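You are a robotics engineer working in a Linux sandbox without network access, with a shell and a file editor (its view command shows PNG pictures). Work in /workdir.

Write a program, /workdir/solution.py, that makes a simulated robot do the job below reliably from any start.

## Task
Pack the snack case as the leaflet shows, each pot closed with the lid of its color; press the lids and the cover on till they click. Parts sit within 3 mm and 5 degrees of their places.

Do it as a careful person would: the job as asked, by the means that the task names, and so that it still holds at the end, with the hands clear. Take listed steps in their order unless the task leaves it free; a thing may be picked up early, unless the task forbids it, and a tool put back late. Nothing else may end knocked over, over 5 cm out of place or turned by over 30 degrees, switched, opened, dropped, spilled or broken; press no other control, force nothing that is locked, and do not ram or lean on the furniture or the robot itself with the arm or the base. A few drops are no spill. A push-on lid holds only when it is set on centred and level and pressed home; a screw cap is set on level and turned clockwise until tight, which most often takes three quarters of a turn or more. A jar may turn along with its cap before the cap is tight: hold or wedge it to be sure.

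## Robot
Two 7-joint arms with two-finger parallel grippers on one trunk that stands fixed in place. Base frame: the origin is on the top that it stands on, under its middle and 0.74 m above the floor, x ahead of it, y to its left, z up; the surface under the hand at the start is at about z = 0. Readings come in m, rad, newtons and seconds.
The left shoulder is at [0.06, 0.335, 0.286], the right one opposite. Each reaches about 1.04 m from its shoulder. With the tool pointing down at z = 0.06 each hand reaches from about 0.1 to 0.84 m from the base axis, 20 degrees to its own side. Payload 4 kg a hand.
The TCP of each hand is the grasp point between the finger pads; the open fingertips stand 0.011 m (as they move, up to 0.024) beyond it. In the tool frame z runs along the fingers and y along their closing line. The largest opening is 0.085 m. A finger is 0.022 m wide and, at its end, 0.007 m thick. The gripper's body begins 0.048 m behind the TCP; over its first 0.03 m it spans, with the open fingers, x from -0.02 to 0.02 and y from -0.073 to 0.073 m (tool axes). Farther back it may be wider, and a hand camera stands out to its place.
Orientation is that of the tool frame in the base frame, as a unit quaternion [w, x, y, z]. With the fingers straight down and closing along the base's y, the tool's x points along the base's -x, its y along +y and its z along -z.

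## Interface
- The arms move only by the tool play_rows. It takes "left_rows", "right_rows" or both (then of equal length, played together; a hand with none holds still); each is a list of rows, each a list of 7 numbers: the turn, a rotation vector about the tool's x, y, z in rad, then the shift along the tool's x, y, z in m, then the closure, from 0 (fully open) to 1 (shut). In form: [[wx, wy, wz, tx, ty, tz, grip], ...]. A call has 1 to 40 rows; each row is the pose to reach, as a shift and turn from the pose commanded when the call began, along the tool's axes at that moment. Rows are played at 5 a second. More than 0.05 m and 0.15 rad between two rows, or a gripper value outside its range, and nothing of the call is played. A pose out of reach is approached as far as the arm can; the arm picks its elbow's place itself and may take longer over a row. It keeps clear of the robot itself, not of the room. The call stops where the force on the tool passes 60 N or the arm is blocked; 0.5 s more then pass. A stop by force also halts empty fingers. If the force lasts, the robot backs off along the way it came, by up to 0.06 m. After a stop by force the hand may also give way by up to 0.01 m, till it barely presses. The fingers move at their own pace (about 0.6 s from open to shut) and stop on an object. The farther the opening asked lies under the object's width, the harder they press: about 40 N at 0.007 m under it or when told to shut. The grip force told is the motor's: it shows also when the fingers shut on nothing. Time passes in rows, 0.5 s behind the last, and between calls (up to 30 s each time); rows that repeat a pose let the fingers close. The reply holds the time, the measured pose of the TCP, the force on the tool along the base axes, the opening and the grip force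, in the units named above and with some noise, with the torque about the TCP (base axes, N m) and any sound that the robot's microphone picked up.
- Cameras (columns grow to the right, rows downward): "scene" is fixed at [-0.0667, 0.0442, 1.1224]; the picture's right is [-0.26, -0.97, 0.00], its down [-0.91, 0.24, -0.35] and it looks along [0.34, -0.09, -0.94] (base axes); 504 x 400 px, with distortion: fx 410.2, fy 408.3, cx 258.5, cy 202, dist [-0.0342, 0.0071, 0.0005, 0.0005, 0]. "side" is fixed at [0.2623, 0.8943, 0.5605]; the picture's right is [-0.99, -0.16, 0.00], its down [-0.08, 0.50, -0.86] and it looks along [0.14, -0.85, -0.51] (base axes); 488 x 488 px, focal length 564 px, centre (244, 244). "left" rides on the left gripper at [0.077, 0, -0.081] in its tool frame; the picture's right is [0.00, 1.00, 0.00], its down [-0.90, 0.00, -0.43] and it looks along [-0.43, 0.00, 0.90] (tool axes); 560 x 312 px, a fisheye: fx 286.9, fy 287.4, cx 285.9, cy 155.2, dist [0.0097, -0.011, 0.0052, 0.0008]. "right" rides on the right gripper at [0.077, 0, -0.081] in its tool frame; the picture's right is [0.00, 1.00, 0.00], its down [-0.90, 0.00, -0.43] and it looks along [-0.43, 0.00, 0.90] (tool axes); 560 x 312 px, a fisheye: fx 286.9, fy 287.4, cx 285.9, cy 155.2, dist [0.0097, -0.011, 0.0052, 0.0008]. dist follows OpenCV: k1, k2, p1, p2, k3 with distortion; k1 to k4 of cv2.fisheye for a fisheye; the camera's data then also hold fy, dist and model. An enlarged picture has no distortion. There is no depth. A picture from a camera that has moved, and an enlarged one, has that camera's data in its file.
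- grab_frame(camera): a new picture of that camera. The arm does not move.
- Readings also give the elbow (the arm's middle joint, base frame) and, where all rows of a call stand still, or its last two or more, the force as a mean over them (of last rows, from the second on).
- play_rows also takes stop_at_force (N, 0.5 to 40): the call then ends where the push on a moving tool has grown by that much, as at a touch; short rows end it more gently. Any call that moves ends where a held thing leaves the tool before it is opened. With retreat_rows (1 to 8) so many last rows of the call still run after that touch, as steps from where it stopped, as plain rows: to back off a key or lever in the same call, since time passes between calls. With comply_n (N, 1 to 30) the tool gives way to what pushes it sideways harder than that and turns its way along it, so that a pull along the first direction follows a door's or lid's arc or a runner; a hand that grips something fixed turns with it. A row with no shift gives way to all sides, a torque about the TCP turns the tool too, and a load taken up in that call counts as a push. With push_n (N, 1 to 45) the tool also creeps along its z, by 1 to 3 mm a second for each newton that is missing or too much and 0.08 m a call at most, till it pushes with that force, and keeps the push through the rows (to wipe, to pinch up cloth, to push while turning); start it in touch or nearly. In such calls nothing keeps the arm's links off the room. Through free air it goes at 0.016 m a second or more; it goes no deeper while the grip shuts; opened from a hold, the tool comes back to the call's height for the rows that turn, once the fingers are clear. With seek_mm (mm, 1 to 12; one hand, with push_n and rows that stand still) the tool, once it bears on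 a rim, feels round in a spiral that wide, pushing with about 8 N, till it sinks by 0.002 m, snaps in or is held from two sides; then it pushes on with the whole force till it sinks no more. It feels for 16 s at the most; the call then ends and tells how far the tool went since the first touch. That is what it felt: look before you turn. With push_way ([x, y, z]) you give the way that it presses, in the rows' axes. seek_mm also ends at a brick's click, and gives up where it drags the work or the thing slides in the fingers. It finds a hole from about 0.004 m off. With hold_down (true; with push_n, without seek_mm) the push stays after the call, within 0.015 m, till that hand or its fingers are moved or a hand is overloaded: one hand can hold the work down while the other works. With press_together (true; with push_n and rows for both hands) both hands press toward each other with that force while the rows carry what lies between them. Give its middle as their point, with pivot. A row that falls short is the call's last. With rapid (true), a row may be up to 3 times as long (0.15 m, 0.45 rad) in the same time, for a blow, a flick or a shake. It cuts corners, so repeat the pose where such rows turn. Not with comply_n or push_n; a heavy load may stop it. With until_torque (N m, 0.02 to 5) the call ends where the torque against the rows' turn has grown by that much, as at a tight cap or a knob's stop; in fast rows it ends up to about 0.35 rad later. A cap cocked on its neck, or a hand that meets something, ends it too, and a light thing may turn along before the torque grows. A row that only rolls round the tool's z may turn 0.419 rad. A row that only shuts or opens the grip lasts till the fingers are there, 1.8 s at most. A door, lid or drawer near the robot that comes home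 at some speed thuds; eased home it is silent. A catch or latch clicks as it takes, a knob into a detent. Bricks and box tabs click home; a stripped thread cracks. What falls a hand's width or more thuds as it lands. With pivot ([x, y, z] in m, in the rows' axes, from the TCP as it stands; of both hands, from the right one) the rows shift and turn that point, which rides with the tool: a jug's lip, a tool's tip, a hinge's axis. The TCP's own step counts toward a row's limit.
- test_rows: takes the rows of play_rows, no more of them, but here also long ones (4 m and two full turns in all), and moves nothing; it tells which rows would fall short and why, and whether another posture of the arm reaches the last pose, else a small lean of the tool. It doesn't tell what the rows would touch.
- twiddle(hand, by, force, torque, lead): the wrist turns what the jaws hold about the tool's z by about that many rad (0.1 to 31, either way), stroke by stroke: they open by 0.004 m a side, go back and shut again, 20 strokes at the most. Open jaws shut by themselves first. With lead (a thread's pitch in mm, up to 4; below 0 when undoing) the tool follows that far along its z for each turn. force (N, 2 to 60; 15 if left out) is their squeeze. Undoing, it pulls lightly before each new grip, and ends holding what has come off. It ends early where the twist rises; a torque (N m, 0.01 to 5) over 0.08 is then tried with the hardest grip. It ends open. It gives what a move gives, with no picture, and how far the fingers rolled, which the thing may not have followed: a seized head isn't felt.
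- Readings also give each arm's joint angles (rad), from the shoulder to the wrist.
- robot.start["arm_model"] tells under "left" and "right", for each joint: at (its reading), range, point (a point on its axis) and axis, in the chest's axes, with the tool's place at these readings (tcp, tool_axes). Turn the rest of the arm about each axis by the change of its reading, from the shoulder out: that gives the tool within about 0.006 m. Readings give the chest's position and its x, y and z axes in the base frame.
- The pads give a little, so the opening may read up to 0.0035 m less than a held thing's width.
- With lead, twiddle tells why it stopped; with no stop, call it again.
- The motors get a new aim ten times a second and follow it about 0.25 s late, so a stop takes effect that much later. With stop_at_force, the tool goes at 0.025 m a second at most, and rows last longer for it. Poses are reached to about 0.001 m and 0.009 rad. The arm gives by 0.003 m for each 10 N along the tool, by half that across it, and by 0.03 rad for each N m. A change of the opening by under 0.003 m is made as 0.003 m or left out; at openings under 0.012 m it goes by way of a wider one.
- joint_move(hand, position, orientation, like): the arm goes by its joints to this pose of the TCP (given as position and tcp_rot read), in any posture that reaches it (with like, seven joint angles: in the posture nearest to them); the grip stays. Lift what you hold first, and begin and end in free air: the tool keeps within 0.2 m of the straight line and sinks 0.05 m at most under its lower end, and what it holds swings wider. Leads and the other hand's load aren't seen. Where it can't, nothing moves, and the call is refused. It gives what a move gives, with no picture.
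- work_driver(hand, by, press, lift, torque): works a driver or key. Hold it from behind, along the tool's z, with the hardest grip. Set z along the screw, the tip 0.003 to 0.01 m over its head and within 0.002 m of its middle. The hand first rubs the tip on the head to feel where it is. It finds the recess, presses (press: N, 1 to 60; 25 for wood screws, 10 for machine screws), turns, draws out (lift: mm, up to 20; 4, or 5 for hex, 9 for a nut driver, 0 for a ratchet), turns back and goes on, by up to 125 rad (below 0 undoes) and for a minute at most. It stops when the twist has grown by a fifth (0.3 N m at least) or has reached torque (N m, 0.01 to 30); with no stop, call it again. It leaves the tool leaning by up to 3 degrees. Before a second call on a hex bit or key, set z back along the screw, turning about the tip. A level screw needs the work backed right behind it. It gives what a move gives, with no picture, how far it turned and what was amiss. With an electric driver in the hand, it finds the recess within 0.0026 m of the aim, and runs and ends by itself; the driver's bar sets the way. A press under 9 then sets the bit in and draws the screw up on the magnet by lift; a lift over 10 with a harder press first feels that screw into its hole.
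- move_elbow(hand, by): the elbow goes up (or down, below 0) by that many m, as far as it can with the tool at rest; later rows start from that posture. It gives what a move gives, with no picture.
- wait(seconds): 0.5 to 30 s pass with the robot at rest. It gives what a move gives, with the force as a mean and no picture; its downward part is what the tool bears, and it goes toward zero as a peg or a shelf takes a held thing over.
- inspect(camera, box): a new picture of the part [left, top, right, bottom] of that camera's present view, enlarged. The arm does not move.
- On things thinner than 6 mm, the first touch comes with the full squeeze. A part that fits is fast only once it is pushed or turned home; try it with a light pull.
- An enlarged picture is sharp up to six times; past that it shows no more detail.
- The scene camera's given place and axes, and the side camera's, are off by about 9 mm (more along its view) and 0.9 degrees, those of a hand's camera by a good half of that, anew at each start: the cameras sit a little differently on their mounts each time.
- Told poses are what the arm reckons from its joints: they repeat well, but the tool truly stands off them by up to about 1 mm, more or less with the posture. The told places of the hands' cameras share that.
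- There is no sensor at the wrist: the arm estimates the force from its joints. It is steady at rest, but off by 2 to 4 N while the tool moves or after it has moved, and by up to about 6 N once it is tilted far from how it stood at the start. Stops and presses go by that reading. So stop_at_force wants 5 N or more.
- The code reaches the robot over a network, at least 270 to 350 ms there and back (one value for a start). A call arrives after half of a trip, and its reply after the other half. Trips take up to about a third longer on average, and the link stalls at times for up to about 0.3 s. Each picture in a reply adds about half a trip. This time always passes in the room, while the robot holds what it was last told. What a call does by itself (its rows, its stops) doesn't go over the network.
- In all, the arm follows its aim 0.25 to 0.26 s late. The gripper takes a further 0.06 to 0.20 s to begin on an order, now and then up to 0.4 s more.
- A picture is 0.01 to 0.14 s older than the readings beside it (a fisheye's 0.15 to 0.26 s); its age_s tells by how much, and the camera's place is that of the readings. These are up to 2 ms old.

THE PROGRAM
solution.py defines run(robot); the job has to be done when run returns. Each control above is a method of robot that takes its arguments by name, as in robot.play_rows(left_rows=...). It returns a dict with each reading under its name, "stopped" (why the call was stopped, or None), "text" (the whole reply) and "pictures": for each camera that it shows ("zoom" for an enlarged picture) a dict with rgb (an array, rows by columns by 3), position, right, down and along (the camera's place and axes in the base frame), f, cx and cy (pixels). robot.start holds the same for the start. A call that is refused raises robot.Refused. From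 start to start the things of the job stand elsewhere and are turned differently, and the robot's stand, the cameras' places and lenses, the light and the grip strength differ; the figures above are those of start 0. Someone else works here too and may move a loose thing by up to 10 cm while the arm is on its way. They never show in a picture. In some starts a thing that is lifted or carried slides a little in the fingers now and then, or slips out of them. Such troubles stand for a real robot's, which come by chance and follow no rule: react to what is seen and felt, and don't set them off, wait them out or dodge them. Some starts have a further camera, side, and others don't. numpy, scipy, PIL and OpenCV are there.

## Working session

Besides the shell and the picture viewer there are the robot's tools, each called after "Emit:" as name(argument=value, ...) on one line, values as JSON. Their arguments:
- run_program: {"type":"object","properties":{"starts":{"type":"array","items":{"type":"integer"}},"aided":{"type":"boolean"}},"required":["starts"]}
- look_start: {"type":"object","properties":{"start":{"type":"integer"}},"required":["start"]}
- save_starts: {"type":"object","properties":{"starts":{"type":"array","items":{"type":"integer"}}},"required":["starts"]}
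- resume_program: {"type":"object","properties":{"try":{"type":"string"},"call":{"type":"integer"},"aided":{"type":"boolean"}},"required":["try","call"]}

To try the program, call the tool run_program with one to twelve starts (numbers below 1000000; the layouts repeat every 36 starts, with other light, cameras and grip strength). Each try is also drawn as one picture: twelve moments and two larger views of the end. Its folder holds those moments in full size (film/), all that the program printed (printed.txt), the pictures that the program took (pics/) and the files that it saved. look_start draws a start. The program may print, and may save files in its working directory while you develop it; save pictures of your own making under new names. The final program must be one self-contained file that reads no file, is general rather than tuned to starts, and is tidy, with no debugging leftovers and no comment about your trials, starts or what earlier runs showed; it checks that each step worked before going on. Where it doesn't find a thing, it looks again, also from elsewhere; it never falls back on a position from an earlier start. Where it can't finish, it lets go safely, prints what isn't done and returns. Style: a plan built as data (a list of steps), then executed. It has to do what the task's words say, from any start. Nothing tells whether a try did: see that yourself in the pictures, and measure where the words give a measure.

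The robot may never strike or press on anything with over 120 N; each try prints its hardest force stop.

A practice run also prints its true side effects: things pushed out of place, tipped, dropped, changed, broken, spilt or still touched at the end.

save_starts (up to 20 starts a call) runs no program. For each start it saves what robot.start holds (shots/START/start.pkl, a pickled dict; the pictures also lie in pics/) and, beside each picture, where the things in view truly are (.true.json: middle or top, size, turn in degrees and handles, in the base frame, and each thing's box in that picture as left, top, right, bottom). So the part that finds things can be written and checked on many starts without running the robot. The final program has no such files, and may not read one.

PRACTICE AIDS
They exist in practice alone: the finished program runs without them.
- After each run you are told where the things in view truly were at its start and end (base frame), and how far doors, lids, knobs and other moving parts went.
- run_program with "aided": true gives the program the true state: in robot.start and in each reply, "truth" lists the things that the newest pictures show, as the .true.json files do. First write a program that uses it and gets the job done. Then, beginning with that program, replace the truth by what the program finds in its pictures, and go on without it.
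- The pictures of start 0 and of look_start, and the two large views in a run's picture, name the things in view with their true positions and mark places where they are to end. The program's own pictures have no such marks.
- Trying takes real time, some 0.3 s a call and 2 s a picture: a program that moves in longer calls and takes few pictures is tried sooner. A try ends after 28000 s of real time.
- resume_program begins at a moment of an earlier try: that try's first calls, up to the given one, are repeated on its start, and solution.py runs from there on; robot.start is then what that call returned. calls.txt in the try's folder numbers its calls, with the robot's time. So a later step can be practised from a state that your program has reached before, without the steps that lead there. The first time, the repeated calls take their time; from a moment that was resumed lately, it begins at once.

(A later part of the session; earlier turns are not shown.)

```bash
cd /workdir; cat src/c_arm.py
```

```text
# ---------------------------------------------------------------------------------
# Clearance and reach
# ---------------------------------------------------------------------------------

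FULL_OPENING = 0.085
PAD_HALF_WIDTH = 0.011
UPPER_ARM, FOREARM, WRIST_TO_TCP = 0.4208, 0.3143, 0.3095
SHOULDERS = {"left": np.array([0.06, 0.335, 0.286]), "right": np.array([0.06, -0.335, 0.286])}


def prism(x=0.0, y=0.0, half=(0.0, 0.0), radius=0.0, top=0.0, slope=0.0):
    """An upright solid with rounded corners; its top may rise along its y."""
    return [x, y, 0.0, *half, radius, top, slope]


# The post in the middle, and the feet of the arms with the margin that the robot keeps from them.
ROBOT_SOLIDS = [prism(radius=0.045, top=0.05), prism(-0.008, 0, (0.082, 0.020), 0.004, 0.106),
                prism(-0.06, 0, (0.06, 0.0), 0.018, 0.33),
                *(prism(*shoulder[:2], radius=0.068, top=0.35) for shoulder in SHOULDERS.values())]
SIDE_WALL = prism(0, -1.2, (2.0, 0.5), top=2.0)


def box_around(thing, where):
    """One prism that holds a tilted thing."""
    longest = max(where[:2, :3].T * np.array(thing.size)[:, None], key=np.linalg.norm)
    level = upright(middle_of(thing, where), math.atan2(*longest[::-1]))
    half = corners_of(thing, inverse(level) @ where).max(0)
    return np.array([[*level[:2, 3], yaw_of(level), *half[:2], 0, level[2, 3] + half[2], 0]])


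def solids_of(thing, where):
    """The prisms that a thing fills, in the base frame."""
    if not is_upright(where):
        return box_around(thing, where)
    half_x, half_y, height = thing.size[0] / 2, thing.size[1] / 2, thing.size[2]
    if thing.kind == "leaflet":
        solids = [prism(0, 0.02, (half_x + 0.01, half_y + 0.025), top=height / 2 + 0.065, slope=height / half_y / 2),
                  prism(0, half_y + 0.54, (2.0, 0.5), top=2.0)]     # the wall behind it
    elif thing.kind == "cover":
        solids = [prism(half=(half_x, half_y), top=height - HANDLE[2]),
                  prism(half=(HANDLE[0] / 2, HANDLE[1] / 2), top=height)]
    elif is_round(thing):
        solids = [prism(radius=half_x, top=height)]
    else:
        solids = [prism(*middle[:2], half[:2], top=height) for middle, half in parts_of(thing)]
    solids = np.array(solids)
    level = upright(where[:3, 3], yaw_of(where))
    solids[:, :2] = apply(level, solids[:, :3])[:, :2]
    solids[:, 2] = yaw_of(where)
    solids[:, 6] += where[2, 3]
    return solids


def gaps_between(balls, tools, solids):
    """For each solid and each tool pose, the least gap to the tool's balls (x, y, z, radius)."""
    points = apply(np.asarray(tools), balls[:, :3])
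    gaps = np.ones((len(solids), len(points)))
    low, high = points.min((0, 1)) - 0.08, points.max((0, 1)) + 0.08
    for index, (x, y, yaw, half_x, half_y, radius, top, slope) in enumerate(solids):
        span = math.hypot(half_x, half_y) + radius
        if not (low[0] - span < x < high[0] + span and low[1] - span < y < high[1] + span):
            continue
        dx, dy = points[..., 0] - x, points[..., 1] - y
        along = dx * math.cos(yaw) + dy * math.sin(yaw)
        across = dy * math.cos(yaw) - dx * math.sin(yaw)
        out_x, out_y = np.abs(along) - half_x, np.abs(across) - half_y
        beside = (np.hypot(np.maximum(out_x, 0), np.maximum(out_y, 0))
                  + np.minimum(np.maximum(out_x, out_y), 0) - radius)
        above = (points[..., 2] - top - slope * across) / math.hypot(1, slope)
        gap = np.maximum(beside, above) if slope else np.where(
            (beside > 0) & (above > 0), np.hypot(beside, above), np.maximum(beside, above))
        gaps[index] = (gap - balls[:, 3]).min(-1)
    return gaps


def clearance(balls, tools, solids):
    return gaps_between(balls, tools, solids).min(0)


def tip_reach(opening):
    """How far the fingertips stand beyond the TCP; they swing on a four-bar linkage."""
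    return math.sqrt(0.0575 ** 2 - (0.037 - (FULL_OPENING - opening) / 2) ** 2) - 0.033


def hand_balls(opening):
    """Balls (x, y, z, radius in the tool frame) that trace the outside of a hand."""
    inner, tip = opening / 2, tip_reach(opening)
    finger = [(inner + 0.002, tip - 0.002, 0.009), (inner + 0.005, tip - 0.002, 0.009),
              (inner + 0.005, tip - 0.012, 0.009), (inner + 0.005, tip - 0.024, 0.009),
              (inner + 0.005, tip - 0.035, 0.009), (inner + 0.011, tip - 0.009, 0.005),
              (inner + 0.011, tip - 0.022, 0.005), (inner + 0.011, tip - 0.035, 0.005)]
    finger += [(inner + out, tip - 0.033 - out / 2, 0.012) for out in np.arange(0.014, 0.03, 0.003)]
    finger += [(y, z, 0.011) for y, z in np.linspace((inner + 0.03, tip - 0.052), (0.066, -0.072), 5)]
    balls = [(along * x, side * y, z, 0.002)
             for y, z, x in finger for side in (-1, 1) for along in (-1, -0.5, 0, 0.5, 1)]
    balls += [(0, side * 0.018, z, 0.022) for side in (-1, 0, 1) for z in (-0.068, -0.085)]
    balls += [(0, 0, -z, 0.044) for z in np.arange(0.125, 0.3, 0.035)] + [(0, 0, -WRIST_TO_TCP, 0.06)]
    balls += [(-0.042, 0, -0.09, 0.022), (-0.042, 0, -0.11, 0.022), (0.078, 0, -0.095, 0.026)]
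    balls += [(0.058, y, -0.15, 0.028) for y in (-0.025, 0, 0.025)]
    return np.array(balls)


def load_balls(thing, grip):
    """Balls that trace a thing held with the pose `grip` in the tool frame."""
    counts = [max(2, round(side / 0.015)) for side in thing.size[:2]]
    grid = itertools.product(*[np.linspace(-side / 2, side / 2, count)
                               for side, count in zip(thing.size, counts)], (0, thing.size[2]))
    points = apply(grip, np.array(list(grid)))
    return np.c_[points, np.full(len(points), 0.002)]


def posture(hand, tools):
    """The reach to spare, and the twist of the camera from facing the elbow, with the elbow up."""
    tools = np.asarray(tools)
    pointing = tools[:, :3, 2]
    wrist = tools[:, :3, 3] - WRIST_TO_TCP * pointing - SHOULDERS[hand]
    span = np.linalg.norm(wrist, axis=1)
    line = unit(wrist)
    ahead = (UPPER_ARM ** 2 - FOREARM ** 2 + span ** 2) / (2 * span)
    rise = np.sqrt(np.maximum(UPPER_ARM ** 2 - ahead ** 2, 0))
    elbow = ahead[:, None] * line + rise[:, None] * unit(UP - line[:, 2:] * line)
    forearm = unit(wrist - elbow)
    aligned = np.sum(forearm * pointing, axis=1)
    back = unit(aligned[:, None] * pointing - forearm)
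    twist = np.arctan2(np.sum(back * tools[:, :3, 1], axis=1), np.sum(back * tools[:, :3, 0], axis=1))
    bend = np.arccos(np.clip(aligned, -1, 1))
    outward = -np.sum(back[:, :2] * unit(wrist[:, :2]), axis=1)
    elbow_out = np.sum(elbow[:, :2] * unit(wrist[:, :2]), axis=1)
    x, y, _ = (wrist + SHOULDERS[hand]).T
    off_the_post = np.maximum(x - 0.01, y * np.sign(SHOULDERS[hand][1]))
    spare = np.min([span - 0.248, 0.728 - span, np.linalg.norm(wrist[:, :2], axis=1) - 0.12, off_the_post,
                    elbow_out - 0.03, (bend - 0.25) / 4, (2.0 - bend) / 4, outward / 4], axis=0)
    return spare, twist % (2 * math.pi)


# ---------------------------------------------------------------------------------
# Moving the arms
# ---------------------------------------------------------------------------------

DEAD_TWIST = 0.12    # the last joint's ends lie this near to a twist of 0 and of a full turn
TRAVEL_GAP, LEAFLET_GAP = 0.008, 0.025
TALL = 1.0           # the other arm is kept off as columns this high; a hand may be under its forearm
RESTS = {"left": (0.25, 0.68, 0.25), "right": (0.27, -0.57, 0.25)}
LOSS_DELAY = 3       # rows go by before the fingers tell that they have lost their load
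ZOOM_BOX = [146, 0, 426, 280]


class Arm:
    """One arm: its readings, and checked moves of its tool."""

    def __init__(self, robot, hand):
        self.robot, self.hand = robot, hand
        self.reply = robot.start
        self.aim = self.tool
        self.trail = [self.tool]    # the rows played lately
        self.opening = min(self.width, FULL_OPENING)
        self.load = None
        self.grip = None            # the load's pose in the tool frame
        self.span = None            # the load's width between the fingers
        self.clicks = 0
        self.camera = inverse(self.tool) @ camera_pose(robot.start["pictures"][hand])
        self.mount = np.eye(4)      # how far the camera sits off its told place
        self.gains = np.ones(3)
        self.side = np.sign(SHOULDERS[hand][1])
        self.rest = tool_pose(RESTS[hand], -self.side * math.pi / 2)

    def read(self, name):
        return self.reply[f"{self.hand}_{name}"]

    @property
    def tool(self):
        w, x, y, z = self.read("tcp_rot")
        return pose(self.read("position"), Rotation.from_quat([x, y, z, w]).as_rotvec())

    @property
    def width(self):
        return self.read("grip_width")

    @property
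    def twist(self):
        """The twist as `posture` has it, on the turn that the last joint is on."""
        joint = self.read("joint angles")[6]
        rough = math.pi - self.side * joint
        return rough + wrap(posture(self.hand, [self.tool])[1][0] - rough)

    @property
    def held(self):
        """Where the load is."""
        return self.tool @ self.grip

    def holds(self):
        """Whether the load still keeps the fingers apart."""
        return self.opening + 0.001 < self.width < self.span + 0.003

    def picture(self, zoom=False):
        """A picture from the hand's camera, its place made to agree with the tool's reading."""
        if zoom:
            picture = self.robot.inspect(camera=self.hand, box=ZOOM_BOX)["pictures"]["zoom"]
        else:
            picture = self.robot.grab_frame(camera=self.hand)["pictures"][self.hand]
        told = camera_pose(picture) @ inverse(self.camera)
        return {**picture, "position": picture["position"] + (self.tool - told)[:3, 3]}

    def look(self, zoom=False):
        return View(self.picture(zoom), self.mount, self.gains, finger_blocks(self.tool, self.width))

    def blocks(self):
        """What the hand hides from the other one's camera."""
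        return finger_blocks(self.tool, self.width) + body_blocks(self.tool)

    def solids(self):
        """The room that the other arm has to leave to this hand, its forearm and its load."""
        tcp, camera, wrist = apply(self.tool, [(0, 0, 0), self.camera[:3, 3], (0, 0, -WRIST_TO_TCP)])
        spots = [(tcp, 0.085), (camera, 0.055)]
        spots += [(spot, 0.08) for spot in np.linspace(wrist, self.read("elbow"), 4)[:3]]
        solids = [prism(*spot[:2], radius=radius, top=TALL) for spot, radius in spots]
        return solids if self.load is None else np.vstack([solids, solids_of(self.load, self.held)])

    def rows(self, tools):
        """Tool poses as rows, with the turn running on past half a circle."""
        closure = float(np.clip(1 - self.opening / FULL_OPENING, 0, 1))
        rows, last = [], np.zeros(3)
        for relative in inverse(self.aim) @ np.asarray(tools):
            turn = turn_of(relative)
            last = min(turn, turn - 2 * math.pi * unit(turn), key=lambda way: np.linalg.norm(way - last))
            rows.append([*last.tolist(), *relative[:3, 3].tolist(), closure])
        return {f"{self.hand}_rows": rows}

    def play(self, tools, **options):
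        """Play tool poses as rows, 40 to a call; tells whether all of them were played."""
        for first in range(0, len(tools), 40):
            part = tools[first:first + 40]
            self.reply = self.robot.play_rows(**self.rows(part), **options)
            self.aim = self.tool
            reached = np.argmin([np.linalg.norm(row - self.tool) for row in part])
            self.trail = [*self.trail, *part[:reached + 1]][-LOSS_DELAY:]
            self.clicks += "snap" in self.reply["text"]
            if self.reply["stopped"] or "out of reach" in self.reply["text"]:
                return False
            error = inverse(self.tool) @ part[-1]
            if np.linalg.norm(error[:3, 3]) < 0.002 and "push_n" not in options:
                self.aim = self.tool @ pose(error[:3, 3] / 2, turn_of(error) / 2)
        return True

    def can_follow(self, path):
        """Ask the robot whether it could follow a path from where it is."""
        rows = paced([self.tool, *path], 0.06, 0.35)
        picks = np.unique(np.linspace(0, len(rows) - 1, 40).round().astype(int))
        try:
            reply = self.robot.test_rows(**self.rows([rows[index] for index in picks]))
        except self.robot.Refused:
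            return False
        return "fall short" not in reply["text"]

    def routes(self, goal, solids):
        """Clear paths in reach, swinging about the shoulder; the plainest first."""
        start, twist, balls = self.tool, self.twist, self.balls()
        (yaw, lean), (goal_yaw, goal_lean) = tool_angles(start), tool_angles(goal)
        end_twist = posture(self.hand, [goal])[1][0]
        heading = [math.atan2(*(apply(end, [[0, 0, -WRIST_TO_TCP]])[0] - SHOULDERS[self.hand])[1::-1])
                   for end in (start, goal)]
        rough = end_twist - twist + heading[1] - heading[0]
        turn = rough + wrap(goal_yaw - yaw - rough)
        shares = np.linspace(0, 1, 21)
        shoulder = SHOULDERS[self.hand] * (1, 1, 0)
        spokes = [complex(*(end[:2, 3] - shoulder[:2])) for end in (start, goal)]
        arc = np.interp(shares, (0, 1), np.abs(spokes)) * np.exp(1j * np.interp(shares, (0, 1), np.angle(spokes)))
        aside = 1j * np.exp(1j * np.angle(spokes[1] - spokes[0])) * np.sin(math.pi * shares)
        top = max(start[2, 3], goal[2, 3])
        shapes = sorted(itertools.product((0, 0.05, 0.11, 0.18), (0, 0.06, -0.06, 0.13, -0.13, 0.22, -0.22)),
                        key=lambda shape: 2 * shape[0] + abs(shape[1]))
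        at_ends = gaps_between(balls, [start, goal], solids).min(1) - 0.001
        at_ends[solids[:, 6] == TALL] -= 0.5 * np.maximum(-at_ends[solids[:, 6] == TALL], 0)
        needs = np.minimum(np.where(solids[:, 7], LEAFLET_GAP, TRAVEL_GAP), at_ends)
        least = min(0.0, posture(self.hand, [start])[0][0] - 0.002)
        timings = np.clip([shares, 2 * shares - 1, 2 * shares], 0, 1)     # turning on the way, late or early
        for timing, (lift, bulge), level in itertools.product(timings, shapes, (False, True)):
            if lift and not level:
                continue
            track = arc + bulge * aside
            heights = np.interp(shares, (0, 1), [top + lift if level else end[2, 3] for end in (start, goal)])
            path = [tool_pose(shoulder + place, yaw + share * turn, lean + share * (goal_lean - lean))
                    for share, place in zip(timing, np.c_[track.real, track.imag, heights])] + [goal]
            spare, twists = posture(self.hand, [start, *path])
            twists = np.unwrap(twists)
            twists += twist - twists[0]
            inside = max(math.pi - DEAD_TWIST, abs(twist - math.pi) + 0.1)
            if (spare.min() >= least and np.abs(twists - math.pi).max() <= inside
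                    and np.all(gaps_between(balls, path, solids).min(1) >= needs)):
                yield path

    def balls(self):
        balls = hand_balls(max(self.opening, self.width))
        return balls if self.load is None else np.vstack([balls, load_balls(self.load, self.grip)])

    def route(self, goal, solids, then=()):
        """A path to the goal that the robot confirms, with the poses `then` after it; or None."""
        for path in itertools.islice(self.routes(goal, solids), 4):
            if self.can_follow([*path, *then]):
                return path
        return None

    def follow(self, path):
        step, turn = (0.045, 0.14) if self.load is None else (0.03, 0.12)
        if not self.play(paced([self.tool, *path], step, turn, eased=True) + [path[-1]]):
            raise Setback(f"the {self.hand} arm was held up on its way")

    def travel(self, goal, solids):
        path = self.route(goal, solids)
        if path is None:
            raise Setback(f"the {self.hand} arm has no clear way")
        self.follow(path)

    def glide(self, goal, step=0.02, **options):
        """Go straight to the goal; tells whether the tool got there."""
        return self.play(paced([self.tool, goal], step, 0.1), **options)

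    def settle(self, goal):
        """Take up what the joints left of the way to the goal."""
        for _ in range(3):
            if same_pose(self.tool, goal, 0.0004, 0.004):
                break
            self.play(paced([self.tool, goal], 0.01, 0.05) + [goal])

    def set_opening(self, opening):
        self.opening = opening
        self.play([self.tool] * 2)

    def clasp(self, thing, grip):
        """Close the fingers on a thing, and open them again unless they hold it; tells whether they do."""
        opening = self.opening
        self.load, self.grip = thing, flattened(thing, grip)
        self.span = width_in(thing, self.grip)
        self.set_opening(max(0, self.span - (CARTON_SQUEEZE if thing is RAISINS else STYLES[thing.kind].squeeze)))
        if not self.holds():
            self.load = None
            self.set_opening(opening)
        return self.load is not None

    def release(self, gap):
        self.load = None
        self.set_opening(self.span + 2 * gap)


def paced(path, step, turn, eased=False):
    """Rows along a path that lie at most `step` and `turn` apart."""
    path = np.asarray(path)
    turns = Rotation.from_matrix(np.swapaxes(path[:-1, :3, :3], 1, 2) @ path[1:, :3, :3]).as_rotvec()
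    shifts = np.diff(path[:, :3, 3], axis=0)
    efforts = np.maximum(np.linalg.norm(shifts, axis=1) / step, np.linalg.norm(turns, axis=1) / turn)
    marks = np.r_[0, np.cumsum(efforts + 1e-9)]
    paces = np.ones(math.ceil(marks[-1]))
    if eased:
        paces = np.r_[0.3, 0.7, paces[1:], 0.7, 0.3]
    rows = []
    for mark in np.cumsum(paces) / paces.sum() * marks[-1]:
        leg = min(np.searchsorted(marks, mark) - 1, len(shifts) - 1)
        share = (mark - marks[leg]) / (marks[leg + 1] - marks[leg])
        rows.append(shifted(path[leg] @ pose(turn=turns[leg] * share), shifts[leg] * share))
    return rows
```

```bash
cd /workdir; cat src/d_grasp.py
```

```text
# ---------------------------------------------------------------------------------
# Choosing a grip
# ---------------------------------------------------------------------------------

HOVER = 0.075        # a hand looks at a thing from this far over its grip
LEANS = np.radians(np.arange(-35, 50, 5))
SIGHT_LINE = np.linspace((0.027, 0, -0.055, 0), (0.077, 0, -0.081 - HOVER, 0), 8)    # to the hovering camera
AWKWARD = 6.0        # a grasp that costs more serves only to set a thing aside


@dataclass(frozen=True)
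class Style:
    """How a kind of thing is handled."""
    depths: dict        # heights of the fingertips over its underside, each with a cost
    gaps: tuple         # open on each side of it: to take it; to leave it, or where room is short
    squeeze: float      # opening asked under its width
    lean_cost: float
    carry: float        # height of its underside on the way
    clear: float        # this far over its seat, it touches nothing
    watched: bool = False   # the other hand's camera has to see it in the fingers


STYLES = {
    "divider": Style({0.018: 0, 0.022: 0.4}, (0.008, 0.005), 0.008, 1.0, 0.095, 0.056, watched=True),
    "pot": Style({0.012: 0, 0.015: 0.4, 0.018: 0.8, 0.022: 1.2}, (0.004, 0.002), 0.008, 4.0, 0.074, 0.006),
    "lid": Style({0.0015: 0, 0.0077: 2.0}, (0.004, 0.002), 0.008, 8.0, 0.095, 0.012),
    "pack": Style({0.004: 0, 0.007: 0.4, 0.010: 0.8, 0.013: 1.2, 0.016: 1.6}, (0.004, 0.002), 0.0055, 4.0, 0.074, 0.006),
    "cover": Style({0.014: 0}, (0.008, 0.005), 0.008, 8.0, 0.090, 0.015, watched=True),
}
CARTON_SQUEEZE = 0.0045     # the raisin box is stiff, but a harder grip dents it


@dataclass
class Grasp:
    hand: str
    grip: np.ndarray    # the thing's pose in the tool frame
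    seat: np.ndarray    # the pose that the thing is to be brought to; None to set it aside
    cost: float


def grip_width(thing):
    return HANDLE[1] if thing.kind == "cover" else thing.size[1]


def grip_middle(thing):
    return UP * (thing.size[2] - HANDLE[2] / 2 if thing.kind == "cover" else thing.size[2] / 2)


def width_in(thing, grip):
    """A thing's width along the line on which the fingers close."""
    across = np.abs(grip[1, :3])
    if is_round(thing):
        return math.hypot(*across[:2]) * thing.size[0] + across[2] * thing.size[2]
    return across @ (HANDLE if thing.kind == "cover" else thing.size)


def flattened(thing, grip):
    """A thing's pose in the tool frame once the pads have turned it flat between them."""
    across = grip[1, :3]
    flat = unit(across * ((1, 1, 0) if is_round(thing) else np.abs(across) == np.abs(across).max()))
    return turned(grip, turn_between(flat, across), grip_middle(thing))


def can_stand(grip):
    """Whether the hand can lean far enough to set its load down upright."""
    return tilt_of(grip) > math.pi - 0.8


def grip_shapes(thing):
    """The ways to hold an upright thing: its poses in the tool frame, each with a cost."""
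    style, width = STYLES[thing.kind], grip_width(thing)
    yaws = np.arange(24) * math.pi / 12 if is_round(thing) else (0, math.pi)
    shifts = {0.0: 0.0}
    if thing.kind == "divider":
        shifts = {shift: 15 * abs(shift) for shift in np.arange(-6, 7) * 0.01}
    for yaw, lean, shift, depth in itertools.product(yaws, LEANS, shifts, style.depths):
        overlap = thing.size[2] - depth
        if overlap < 0.007 and (abs(lean) > 0.2 or thing.kind != "lid"):
            continue
        low_corner = (math.copysign(PAD_HALF_WIDTH, -lean) if lean else 0, 0, tip_reach(width))
        bite = min(PAD_HALF_WIDTH * math.cos(lean), 0.3 * overlap / max(abs(math.tan(lean)), 1e-9))
        corner_x = math.copysign(bite, lean) if lean else 0
        tool = upright((shift, 0, depth), yaw) @ tool_pose((corner_x, 0, 0), 0, lean) @ pose(-np.array(low_corner))
        yield inverse(tool), style.lean_cost * abs(lean) + 0.5 * (lean < 0) + shifts[shift] + style.depths[depth]


def rough_grips(thing, where):
    """The ways to hold a thing however it lies, from above and by its middle; a divider nearer to an end."""
    headings = np.arctan2(where[1, :3], where[0, :3])
    yaws = headings[2] + np.arange(24) * math.pi / 12 if is_round(thing) else np.add.outer(
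        headings, np.arange(4) * math.pi / 2).ravel()
    shifts = (-0.06, -0.03, 0.03, 0.06) if thing.kind == "divider" else (0,)
    low = max(corners_of(thing, where)[:, 2].min(), 0) + 0.001 * (thing.kind != "divider")
    for yaw, lean, shift, depth in itertools.product(yaws, LEANS, shifts, (0.006, 0.002)):
        middle = apply(where, [grip_middle(thing) + (shift, 0, 0)])[0]
        depth = min(depth, (middle[2] - low - PAD_HALF_WIDTH * abs(math.sin(lean))) / math.cos(lean))
        grip = inverse(tool_pose(middle, yaw, lean)) @ where
        flat = flattened(thing, grip)
        askew = np.linalg.norm(turn_of(inverse(grip) @ flat))
        if askew < (0.3 if is_round(thing) else 0.8) and width_in(thing, grip) < 0.066 and depth > -0.002:
            turning = math.pi - tilt_of(flat) if can_stand(flat) else 1.5 + 20 * (0.06 - abs(shift)) * bool(shift)
            yield (shifted(grip, UP * (tip_reach(width_in(thing, flat)) - depth)),
                   6 * askew + 3 * abs(lean) + 2 * turning - 200 * depth)


def ease(hand, tools, balls, solids):
    """What it costs a hand to work at these poses; infinite where it cannot."""
    tools = np.asarray(tools)
    spare, twist = posture(hand, tools)
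    spare = np.minimum(spare, posture(hand, shifted(tools, UP * HOVER))[0])
    from_end = math.pi - np.abs(twist - math.pi)
    costs = np.full(len(tools), np.inf)
    able = (spare > 0.003) & (from_end > DEAD_TWIST + 0.08)
    if able.any():
        gap = clearance(balls, tools[able], solids)
        body_gap = clearance(balls, tools[able], ROBOT_SOLIDS)
        sight_gap = clearance(SIGHT_LINE, tools[able], ROBOT_SOLIDS[:3])
        cost = (400 * np.maximum(0.004 - gap, 0) + 20 * np.maximum(0.02 - gap, 0)
                + 60 * np.maximum(0.025 - body_gap, 0) + 30 * np.maximum(0.025 - spare[able], 0)
                + 100 * np.maximum(0.025 - sight_gap, 0) + np.maximum(0.7 - from_end[able], 0))
        costs[able] = np.where((gap > 0.0005) & (body_gap > 0.003), cost, np.inf)
    return costs


def leaving_balls(thing):
    return hand_balls(grip_width(thing) + 2 * STYLES[thing.kind].gaps[1])


def with_seats(hand, thing, grips, costs, seats, solids):
    """Grips as grasps, each with the seat that is easiest for it, if there are seats."""
    grips, costs = grips[np.isfinite(costs)], costs[np.isfinite(costs)]
    if not (seats and len(grips)):
        return [Grasp(hand, grip, None, cost) for grip, cost in zip(grips, costs)]
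    totals = costs + np.array([ease(hand, seat @ inverse(grips), leaving_balls(thing), solids) for seat in seats])
    return [Grasp(hand, grip, seats[best], cost)
            for grip, best, cost in zip(grips, totals.argmin(0), totals.min(0)) if np.isfinite(cost)]


def grasps(thing, where, seats, solids, gap):
    """All ways for either hand to bring a thing to one of the seats, or just to take it; the best first."""
    shapes = [*(grip_shapes(thing) if is_upright(where) else ()), *(() if seats else rough_grips(thing, where))]
    widths = [math.ceil(width_in(thing, grip) / 0.001 - 0.01) * 0.001 for grip, _ in shapes]
    found = []
    for hand, width in itertools.product(SHOULDERS, set(widths)):
        grips, costs = map(np.array, zip(*itertools.compress(shapes, np.equal(widths, width))))
        taking = np.vstack([hand_balls(width + 2 * gap), hand_balls(width + 0.001)])
        costs = costs + ease(hand, where @ inverse(grips), taking, solids)
        found += with_seats(hand, thing, grips, costs, seats, solids)
    return sorted(found, key=lambda grasp: grasp.cost)


def equal_seats(thing, seat):
    """The poses that count as a seat; a pack's print has to face as the leaflet shows."""
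    count = 24 if is_round(thing) else 1 if thing.kind == "pack" else 2
    return [seat @ upright((0, 0, 0), 2 * math.pi * index / count) for index in range(count)]


# ---------------------------------------------------------------------------------
# From hand to hand
# ---------------------------------------------------------------------------------

MEETING = np.array([0.36, 0.0, 0.27])
BACK = pose((0, 0, -0.09))      # from where a hand comes straight in
PASSING_GAP = 0.006


def station(arm, tool):
    """The pose with the fingers down, beside the meeting place, from which a hand swings to a tool pose."""
    swing = pose(MEETING + (0, arm.side * 0.22, 0), turn_between(tool[:3, 2], -UP))
    return swing @ shifted(tool, -tool[:3, 3])


def receiving_grasps(giver, taker, seats, solids):
    """The grasps on a hand's load that keep the other hand clear of it, the best first."""
    thing = giver.load
    grips, costs = map(np.array, zip(*grip_shapes(thing)))
    balls = hand_balls(grip_width(thing) + 2 * PASSING_GAP)
    gaps = np.ones(len(grips))
    for where, half in [*finger_blocks(np.eye(4), giver.span + PASSING_GAP), *body_blocks(np.eye(4))]:
        for back in (0, 0.015, 0.035):
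            points = apply(inverse(where) @ giver.grip @ inverse(grips), balls[:, :3] - UP * back)
            beyond = np.linalg.norm(np.maximum(np.abs(points) - half, 0), axis=-1)
            gaps = np.minimum(gaps, (beyond - balls[:, 3]).min(1))
    costs = np.where(gaps > 0.0005, costs + 400 * np.maximum(0.008 - gaps, 0), np.inf)
    return sorted(with_seats(taker.hand, thing, grips, costs, seats, solids), key=lambda grasp: grasp.cost)


def meetings(giver, taker, between, solids):
    """The giver's tool poses at which the hands face each other, the taker's tool being at `between` from it."""
    facing = pose(turn=turn_between(unit(UP - between[:3, 2]), (0, -giver.side, 0)))
    tools = np.array([pose(MEETING, (0, spin, 0)) @ facing for spin in np.arange(24) * math.pi / 12])
    costs = 4 * tools[:, 2, 2]
    for arm, poses in ((giver, tools), (taker, tools @ between)):
        costs += ease(arm.hand, poses, arm.balls(), solids) + 0.2 * np.abs(posture(arm.hand, poses)[1] - math.pi)
    return [tools[index] for index in np.argsort(costs) if np.isfinite(costs[index])]
```

```bash
cd /workdir; grep -n -A14 'DROP long' runs/030_start83/out.txt | cut -c1-200; echo; grep -n -B3 -A30 'DROP cover' runs/030_start66/out.txt | cut -c1-200; echo; grep -E '^[a-z].*: |!! (DROP|set_aside|search|nudge|hand_over|look_closely|no )|examine|Stopped|pass_load' runs/030_start74/out.txt | cut -c1-150 | head -24
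```

```text
23:!! DROP long divider row 8/15 [ 0.342 -0.119  0.138]
24-long divider: the left arm was held up on its way
25-[61] 134s !! regroup di58/34 di58/34
26-  [65] aim_camera True right [ 0.46 -0.08  0.24] [ 2.88 -0.5 ] 
27-long divider: it does not show in the fingers
28-[67] 143s !! regroup di41/28 ca25/93 ca25/93 di5/147 di14/145
29-  [71] aim_camera True right [ 0.46 -0.08  0.24] [ 2.88 -0.5 ] 
30-long divider: it does not show in the fingers
31-[73] 150s !! regroup di41/28 ca24/91 ca25/91 di4/146 di16/146
32-  [77] aim_camera True right [ 0.46 -0.08  0.24] [ 2.88 -0.5 ] 
33-long divider: it does not show in the fingers
34-[79] 157s !! regroup di40/28 ca25/91 ca25/91 di4/146 di16/145
35-  [83] aim_camera True right [ 0.46 -0.08  0.24] [ 2.88 -0.5 ] 
36-long divider: it does not show in the fingers
37-[85] 164s !! regroup di39/28 ca25/92 ca26/92 di4/147 di17/145

163-  [410] approach right [-1.56 -0.  ] [-0.  0. 38.] 
164-  [411] measure e(0.1,0.6,0.0,-0.1) tilt 0/0 co84/52 co84/52
165-  [413] measure e(0.3,-0.1,0.0,-0.1) tilt 0/0 co80/58 co80/58
166:!! DROP cover row 13/15 [ 0.369 -0.084  0.128]
167-cover: the right arm was held up on its way
168-[418] 796s !! regroup co80/58 co80/58
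169-  [420] aim_camera True right [ 0.38 -0.11  0.15] [ 1.31 -0.05] 
170-  [423] aim_camera True right [ 0.38 -0.11  0.15] [-1.05 -0.05] 
171-  [426] aim_camera True right [ 0.39 -0.11  0.15] [ 3.14 -0.05] 
172-  [427] examine !! cover True [ 0.377 -0.111  0.054] e(-0.7,-0.4,-0.6,0.2) tilt 6/4 
173-  [432] approach left [0.13 0.  ] [-1. -1. 34.] 
174-  [433] measure e(1.0,0.4,-0.6,0.2) tilt 6/4 co55/80 co55/80
175-  [435] measure e(0.7,0.5,-0.6,0.2) tilt 6/4 co59/80 co59/80
176-  [441] aim_camera True right [ 0.41 -0.24  0.22] [ 1.83 -0.65] 
177-cover: it does not show in the fingers
178-[443] 874s !! regroup co50/76 ca34/426 ca36/428 co29/14 co14/24
179-  [447] aim_camera True right [ 0.41 -0.24  0.22] [ 1.83 -0.65] 
180-cover: it does not show in the fingers
181-[449] 881s !! regroup co48/80 ca34/426 ca36/427 co28/13 co18/27
182-  [453] aim_camera True right [ 0.41 -0.24  0.22] [ 1.83 -0.65] 
183-cover: it does not show in the fingers
184-[455] 887s !! regroup co47/80 ca34/424 ca36/425 co28/14 co15/26
185-  [459] aim_camera True right [ 0.41 -0.24  0.22] [ 1.83 -0.65] 
186-cover: it does not show in the fingers
187-[461] 894s !! regroup co49/80 ca35/424 ca36/426 co28/14 co14/26
188-  [465] aim_camera True right [ 0.41 -0.24  0.22] [ 1.83 -0.65] 
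189-cover: it does not show in the fingers
190-[467] 900s !! regroup co47/80 ca35/425 ca36/427 co30/14 co14/25
191-  [471] aim_camera True right [ 0.41 -0.24  0.22] [ 1.83 -0.65] 
192-cover: it does not show in the fingers
193-[473] 906s !! regroup co49/80 ca34/425 ca36/426 co28/14 co16/26
194-  [477] aim_camera True right [ 0.41 -0.24  0.22] [ 1.83 -0.64] 
195-cover: it does not show in the fingers
196-[479] 912s !! regroup co52/80 ca34/425 ca36/427 co28/14 co15/26

[55] 74s !! search blue lid
blue pot: there is no clear way to its seat
blue pot: there is no clear way to its seat
[331] 322s !! set_aside
  [345] examine !! blue pot False  
[345] 366s !! search blue pot
  [361] examine !! blue pot False  
  [374] examine !! blue pot False  
  [445] examine !! blue pot False  
blue pot: the blue pot is nowhere to be seen
  [463] examine !! blue pot False  
[463] 586s !! search blue pot
  [475] examine !! blue pot False  
  [491] examine !! blue pot False  
  [559] examine !! blue pot False  
blue pot: the blue pot is nowhere to be seen
  [577] examine !! blue pot False  
[577] 814s !! search blue pot
  [613] examine !! blue pot False  
  [628] examine !! blue pot False  
blue pot: the left arm was held up on its way
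  [676] examine !! blue pot False  
[676] 1000s !! search blue pot
  [712] examine !! blue pot False  
```

```bash
cd /workdir; grep -n -m1 -B22 -A30 'no clear way to its seat' runs/030_start74/out.txt | cut -c1-220; ls runs/030_start74 | head -20; cat dev/calls.py; cat dev/st.py; cat dev/pics.py
```

```text
34-  [177] measure e(0.1,0.4,0.0,0.2) tilt 0/0 di55/70 di55/70
35-  [179] measure e(0.1,0.4,0.0,0.1) tilt 0/0 di55/52 di55/52
36-  [185] aim_camera True left [0.38 0.1  0.26] [-1.83 -0.35] 
37-  [187] measure_load 0.7 90.2 e(-0.7,-0.2,2.0,0.3) tilt 0/0 ca69/193 ca69/193 di65/36 ca22/172 ca67/166 di72/118 di72/118
38-  [191] measure_load 0.3 55.6 e(-0.9,0.0,1.3,-0.2) tilt 0/0 ca69/192 ca68/192 di65/36 ca21/171 ca64/164 di75/115 di76/115
39-   [192] stopped in row 20 (right hand): touch; the commanded pose now 
40-  [192] has_settled ok 0.8 1.7  
41-  [195] check stray 0.0 0.0 e(-1.0,-0.0,0.0,0.0) tilt 0/0 ca60/266 ca60/266 di61/70
42-[195] 224s == second short divider
43-  [243] approach right [-1.67 -0.62] [-34.   0.  44.] 
44-  [244] measure e(0.0,0.6,-0.0,0.1) tilt 0/0 di80/82 di80/80
45-  [246] measure e(-0.3,-0.7,-0.0,0.2) tilt 0/0 di45/44 di45/44
46-  [252] aim_camera True left [0.39 0.06 0.31] [-1.84 -0.35] 
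47-  [254] measure_load 1.3 91.5 e(-0.1,-0.1,2.3,-0.0) tilt 0/0 ca51/372 ca50/372 di59/44 ca24/300 ca61/271 di73/105 di74/105
48-  [260] measure_load 0.4 55.9 e(-1.2,-0.1,1.7,-0.2) tilt 0/0 ca43/312 ca43/312 di58/44 ca35/310 ca61/291 di82/96 di82/96
49-   [261] stopped in row 20 (right hand): touch; the commanded pose now 
50-  [261] has_settled ok 0.3 2.3  
51-  [264] check stray 0.0 0.0 e(-1.0,0.0,0.0,0.0) tilt 0/0 ca52/440 ca52/440 di52/67
52-[264] 290s == blue pot
53-  [269] approach left [-1.31  0.09] [-1.  2. 35.] 
54-  [270] measure !!e(-4.1,-6.4,0.0,0.0) tilt 0/0 po45/96 po45/96
55-  [272] measure !!e(-4.5,-8.4,0.0,0.0) tilt 0/0 po37/101 po36/101
56:blue pot: there is no clear way to its seat
57-[302] 312s !! regroup po37/101 po36/101
58-blue pot: there is no clear way to its seat
59-[331] 322s !! regroup po37/101 po36/101
60-[331] 322s !! set_aside
61-   [334] stopped in row 12 (left hand): touch; the commanded pose now l
62-  [338] aim_camera True left [0.37 0.46 0.14] [-0.26 -0.05] 
63-  [341] aim_camera True left [0.37 0.46 0.14] [ 2.09 -0.05] 
64-  [344] aim_camera True left [0.37 0.46 0.14] [-2.09 -0.05] 
65-  [345] examine !! blue pot False  
66-[345] 366s !! search blue pot
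67-  [347] aim_camera True left [0.37 0.49 0.22] [-1.57 -0.05] 
68-  [350] aim_camera True left [0.24 0.16 0.14] [ 2.36 -0.2 ] 
69-  [353] aim_camera True left [0.26 0.2  0.14] [-2.62 -0.35] 
70-  [360] aim_camera True left [0.26 0.18 0.14] [0.   0.25] 
71-  [361] examine !! blue pot False  
72-  [364] aim_camera True left [0.32 0.6  0.22] [-0.01 -0.05] 
73-  [367] aim_camera True left [0.36 0.46 0.14] [-0.79 -0.04] 
74-  [370] aim_camera True left [0.37 0.45 0.14] [ 1.57 -0.05] 
75-  [373] aim_camera True left [0.37 0.46 0.14] [-2.62 -0.05] 
76-  [374] examine !! blue pot False  
77-  [376] aim_camera True left [0.41 0.33 0.22] [-1.83 -0.05] 
78-  [379] aim_camera True left [0.17 0.54 0.2 ] [-1.83 -0.35] 
79-  [382] aim_camera True left [0.57 0.42 0.22] [-0.52 -0.05] 
80-  [385] aim_camera True left [0.26 0.12 0.21] [ 2.62 -0.2 ] 
81-  [391] aim_camera True right [0.37 0.   0.22] [ 0.01 -0.05] 
82-  [394] aim_camera True right [0.37 0.   0.22] [ 0.   -0.05] 
83-  [397] aim_camera True right [ 0.25 -0.12  0.21] [-2.62 -0.2 ] 
84-  [400] aim_camera True right [ 0.41 -0.33  0.22] [ 1.83 -0.05] 
85-  [403] aim_camera True right [ 0.57 -0.42  0.22] [ 0.52 -0.05] 
86-  [406] aim_camera True right [ 0.21 -0.51  0.2 ] [ 2.36 -0.35] 
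calls.txt
film
film.png
out.txt
pics
printed.txt
rec.pkl
solution.py
"""calls.py RUN FROM TO"""
import sys,pickle,numpy as np
from scipy.spatial.transform import Rotation as R
np.set_printoptions(suppress=True,precision=3)
L=pickle.load(open(f'/workdir/runs/{sys.argv[1]}/rec.pkl','rb'))
for i in range(int(sys.argv[2]),min(len(L),int(sys.argv[3])+1)):
    n,k,r=L[i]
    if isinstance(r,str): print(i,n,r[:100]); continue
    if n=='test_rows': print(i,'test',r['text'][:110].replace('\n',' ')); continue
    if n not in('play_rows','start'): print(i,n); continue
    for h in('left','right'):
        if h+'_rows' in k or n=='start':
            w,x,y,z=r[h+'_tcp_rot']; T=R.from_quat([x,y,z,w]).as_matrix()
            print(i,h[0],len(k.get(h+'_rows',[])),np.array(r[h+'_position']),'yaw %.2f lean %.2f'%(np.arctan2(-T[0,1],T[1,1]),np.arctan2(T[2,0],-T[2,2])),'w',r[h+'_grip_width'],'F',r[h+'_wrist_force'],(r.get('stopped') or '')[:70].replace('stopped in ','').replace('the force on the tool',''))
"""state(run, until): replay the try's own program up to a call and return (module, packer)"""
from rp import *
def state(run,until,onsetback=None):
    R=Replay(run,until); m=module(R.d+'/solution.py'); P=[]
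    init=m.Packer.__init__
    def pinit(self,robot): init(self,robot); P.append(self)
    m.Packer.__init__=pinit
    try:
        with contextlib.redirect_stdout(io.StringIO()): m.run(R)
    except Stop: pass
    return m,P[0],R
def dump(run,until):
    c=f'/workdir/runs/{run}/state{until}.pkl'
    if not os.path.exists(c):
        m,p,R=state(run,until)
        pickle.dump(dict(world={k.name:v for k,v in p.world.items()},closed=[t.name for t in p.closed],start=R.start,arms=[dict(reply=a.reply,aim=a.aim,opening=a.opening,load=a.load and a.load.name,grip=a.grip,mount=a.mount,gains=a.gains) for a in p.arms],truth=m.REC.T),open(c,'wb'))
    return pickle.load(open(c,'rb'))
class Fake:
    class Refused(Exception): pass
    def __init__(s,start): s.start=start
    def test_rows(s,**k): return dict(text='ok')
def packer(run,until):
    S=dump(run,until); p=M.Packer(Fake(S['start'])); p.world={BYNAME[k]:v for k,v in S['world'].items()}; p.closed={BYNAME[k] for k in S['closed']}
    for a,d in zip(p.arms,S['arms']): a.__dict__.update(d); a.load=d['load'] and BYNAME[d['load']]
    return p
if __name__=='__main__': dump(sys.argv[1],int(sys.argv[2]))
"""pics.py RUN CALL...: montage of the pictures of these calls"""
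from rp import *
def pic_files(run):
    R=Replay(run,0); k=0; out={}
    for i,(n,_,r) in enumerate(R.L):
        if i and isinstance(r,dict) and r.get('pictures'): out[i]=R.files[k]; k+=1
    return out
if __name__=='__main__':
    P=pic_files(sys.argv[1]); ims=[]
    for c in sys.argv[2:]:
        im=cv2.resize(cv2.imread(P[int(c)]),(420,234),interpolation=cv2.INTER_AREA); cv2.putText(im,c,(4,14),0,0.5,(0,0,255),1); ims.append(im)
    mont(ims,3,'view/m.png')
```

```bash
cd /workdir/dev; export OMP_NUM_THREADS=1; python calls.py 030_start74 264 336 | cut -c1-190 | awk '{ if ($2=="test") {c++; if (c<6) print} else {c=0; print} }'; python pics.py 030_start74 270 272 339 342 345 368; head -12 ../runs/030_start74/out.txt | cut -c1-420
```

```text
264 grab_frame
265 test every row is in reach
266 test every row is in reach
267 r 17 [ 0.271 -0.571  0.25 ] yaw 1.57 lean 0.00 w 0.0128 F [1.2, 1.9, -0.8] 
268 test every row is in reach
269 l 12 [0.37  0.326 0.115] yaw -1.31 lean 0.09 w 0.0506 F [2.9, -2.9, 0.7] 
270 grab_frame
271 l 8 [0.372 0.325 0.041] yaw -1.31 lean 0.08 w 0.0506 F [1.7, 1.1, 1.4] 
272 grab_frame
273 l 2 [0.372 0.325 0.041] yaw -1.31 lean 0.08 w 0.039 F [1.9, 0.5, 2.6] 
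274 l 4 [0.372 0.325 0.11 ] yaw -1.31 lean 0.08 w 0.039 F [0.6, -1.8, 2.1] 
275 test left hand would fall short: row 6, 7, 8, 9 (row 6: joint 1 at its end (1 is at the shoulder); short by 0.006 m
276 test left hand would fall short: row 6, 7, 8, 9 (row 6: joint 1 at its end (1 is at the shoulder); short by 0.006 m
277 test left hand would fall short: row 6, 7, 8, 9 (row 6: joint 1 at its end (1 is at the shoulder); short by 0.01 m 
278 test left hand would fall short: row 6, 7, 8, 9 (row 6: joint 1 at its end (1 is at the shoulder); short by 0.01 m 
279 test left hand would fall short: row 6, 7, 8, 9 (row 6: joint 1 at its end (1 is at the shoulder); short by 0.006 m
303 l 1 [0.371 0.325 0.12 ] yaw -1.31 lean 0.08 w 0.039 F [-0.1, -1.8, -0.7] 
304 test left hand would fall short: row 11, 12, 13, 14 (row 11: joint 1 at its end (1 is at the shoulder); short by 0.
305 test left hand would fall short: row 11, 12, 13, 14 (row 11: joint 1 at its end (1 is at the shoulder); short by 0.
306 test left hand would fall short: row 11, 12, 13, 14 (row 11: joint 1 at its end (1 is at the shoulder); short by 0.
307 test left hand would fall short: row 11, 12, 13, 14 (row 11: joint 1 at its end (1 is at the shoulder); short by 0.
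308 test left hand would fall short: row 6, 7, 8, 9 (row 6: joint 1 at its end (1 is at the shoulder); short by 0.006 m
333 l 31 [0.37  0.46  0.075] yaw 1.83 lean 0.09 w 0.039 F [0.3, -1.0, 0.0] 
334 l 12 [0.37  0.461 0.036] yaw 1.83 lean 0.09 w 0.039 F [1.9, -1.0, -0.5] row 12 (left hand):  changed by as muc
335 l 2 [0.37  0.461 0.036] yaw 1.83 lean 0.09 w 0.0454 F [2.2, -1.2, -1.0] 
336 l 4 [0.37  0.46  0.111] yaw 1.84 lean 0.09 w 0.0454 F [-0.7, -0.8, 1.6] 
  [12] spot snack case [ 0.353 -0.047  0.   ] ca54/212 ca12/107
  [28] spot snack case False 
  [52] spot snack case [ 0.356 -0.04   0.   ] ca37/411 ca37/411
  [55] spot long divider [ 0.295 -0.346  0.009] di54/422 di22/324
  [55] spot first short divider [ 0.255 -0.342  0.009] di51/438 di46/464
  [55] spot second short divider [ 0.214 -0.338  0.009] di46/464 di9/208
  [55] spot divider tray [ 0.339 -0.35   0.   ] tr43/438 tr7/352
  [55] spot snack tray [0.326 0.246 0.   ] tr59/330 tr4/400
  [55] spot cover [ 0.403 -0.357  0.005] co60/178 co9/292
  [55] spot blue pot [0.37  0.328 0.005] po35/207 po18/252
  [55] spot yellow pot [ 0.213 -0.019  0.   ] po33/420 po14/333
  [55] spot red pot [0.328 0.25  0.005] po33/395 po11/327
```

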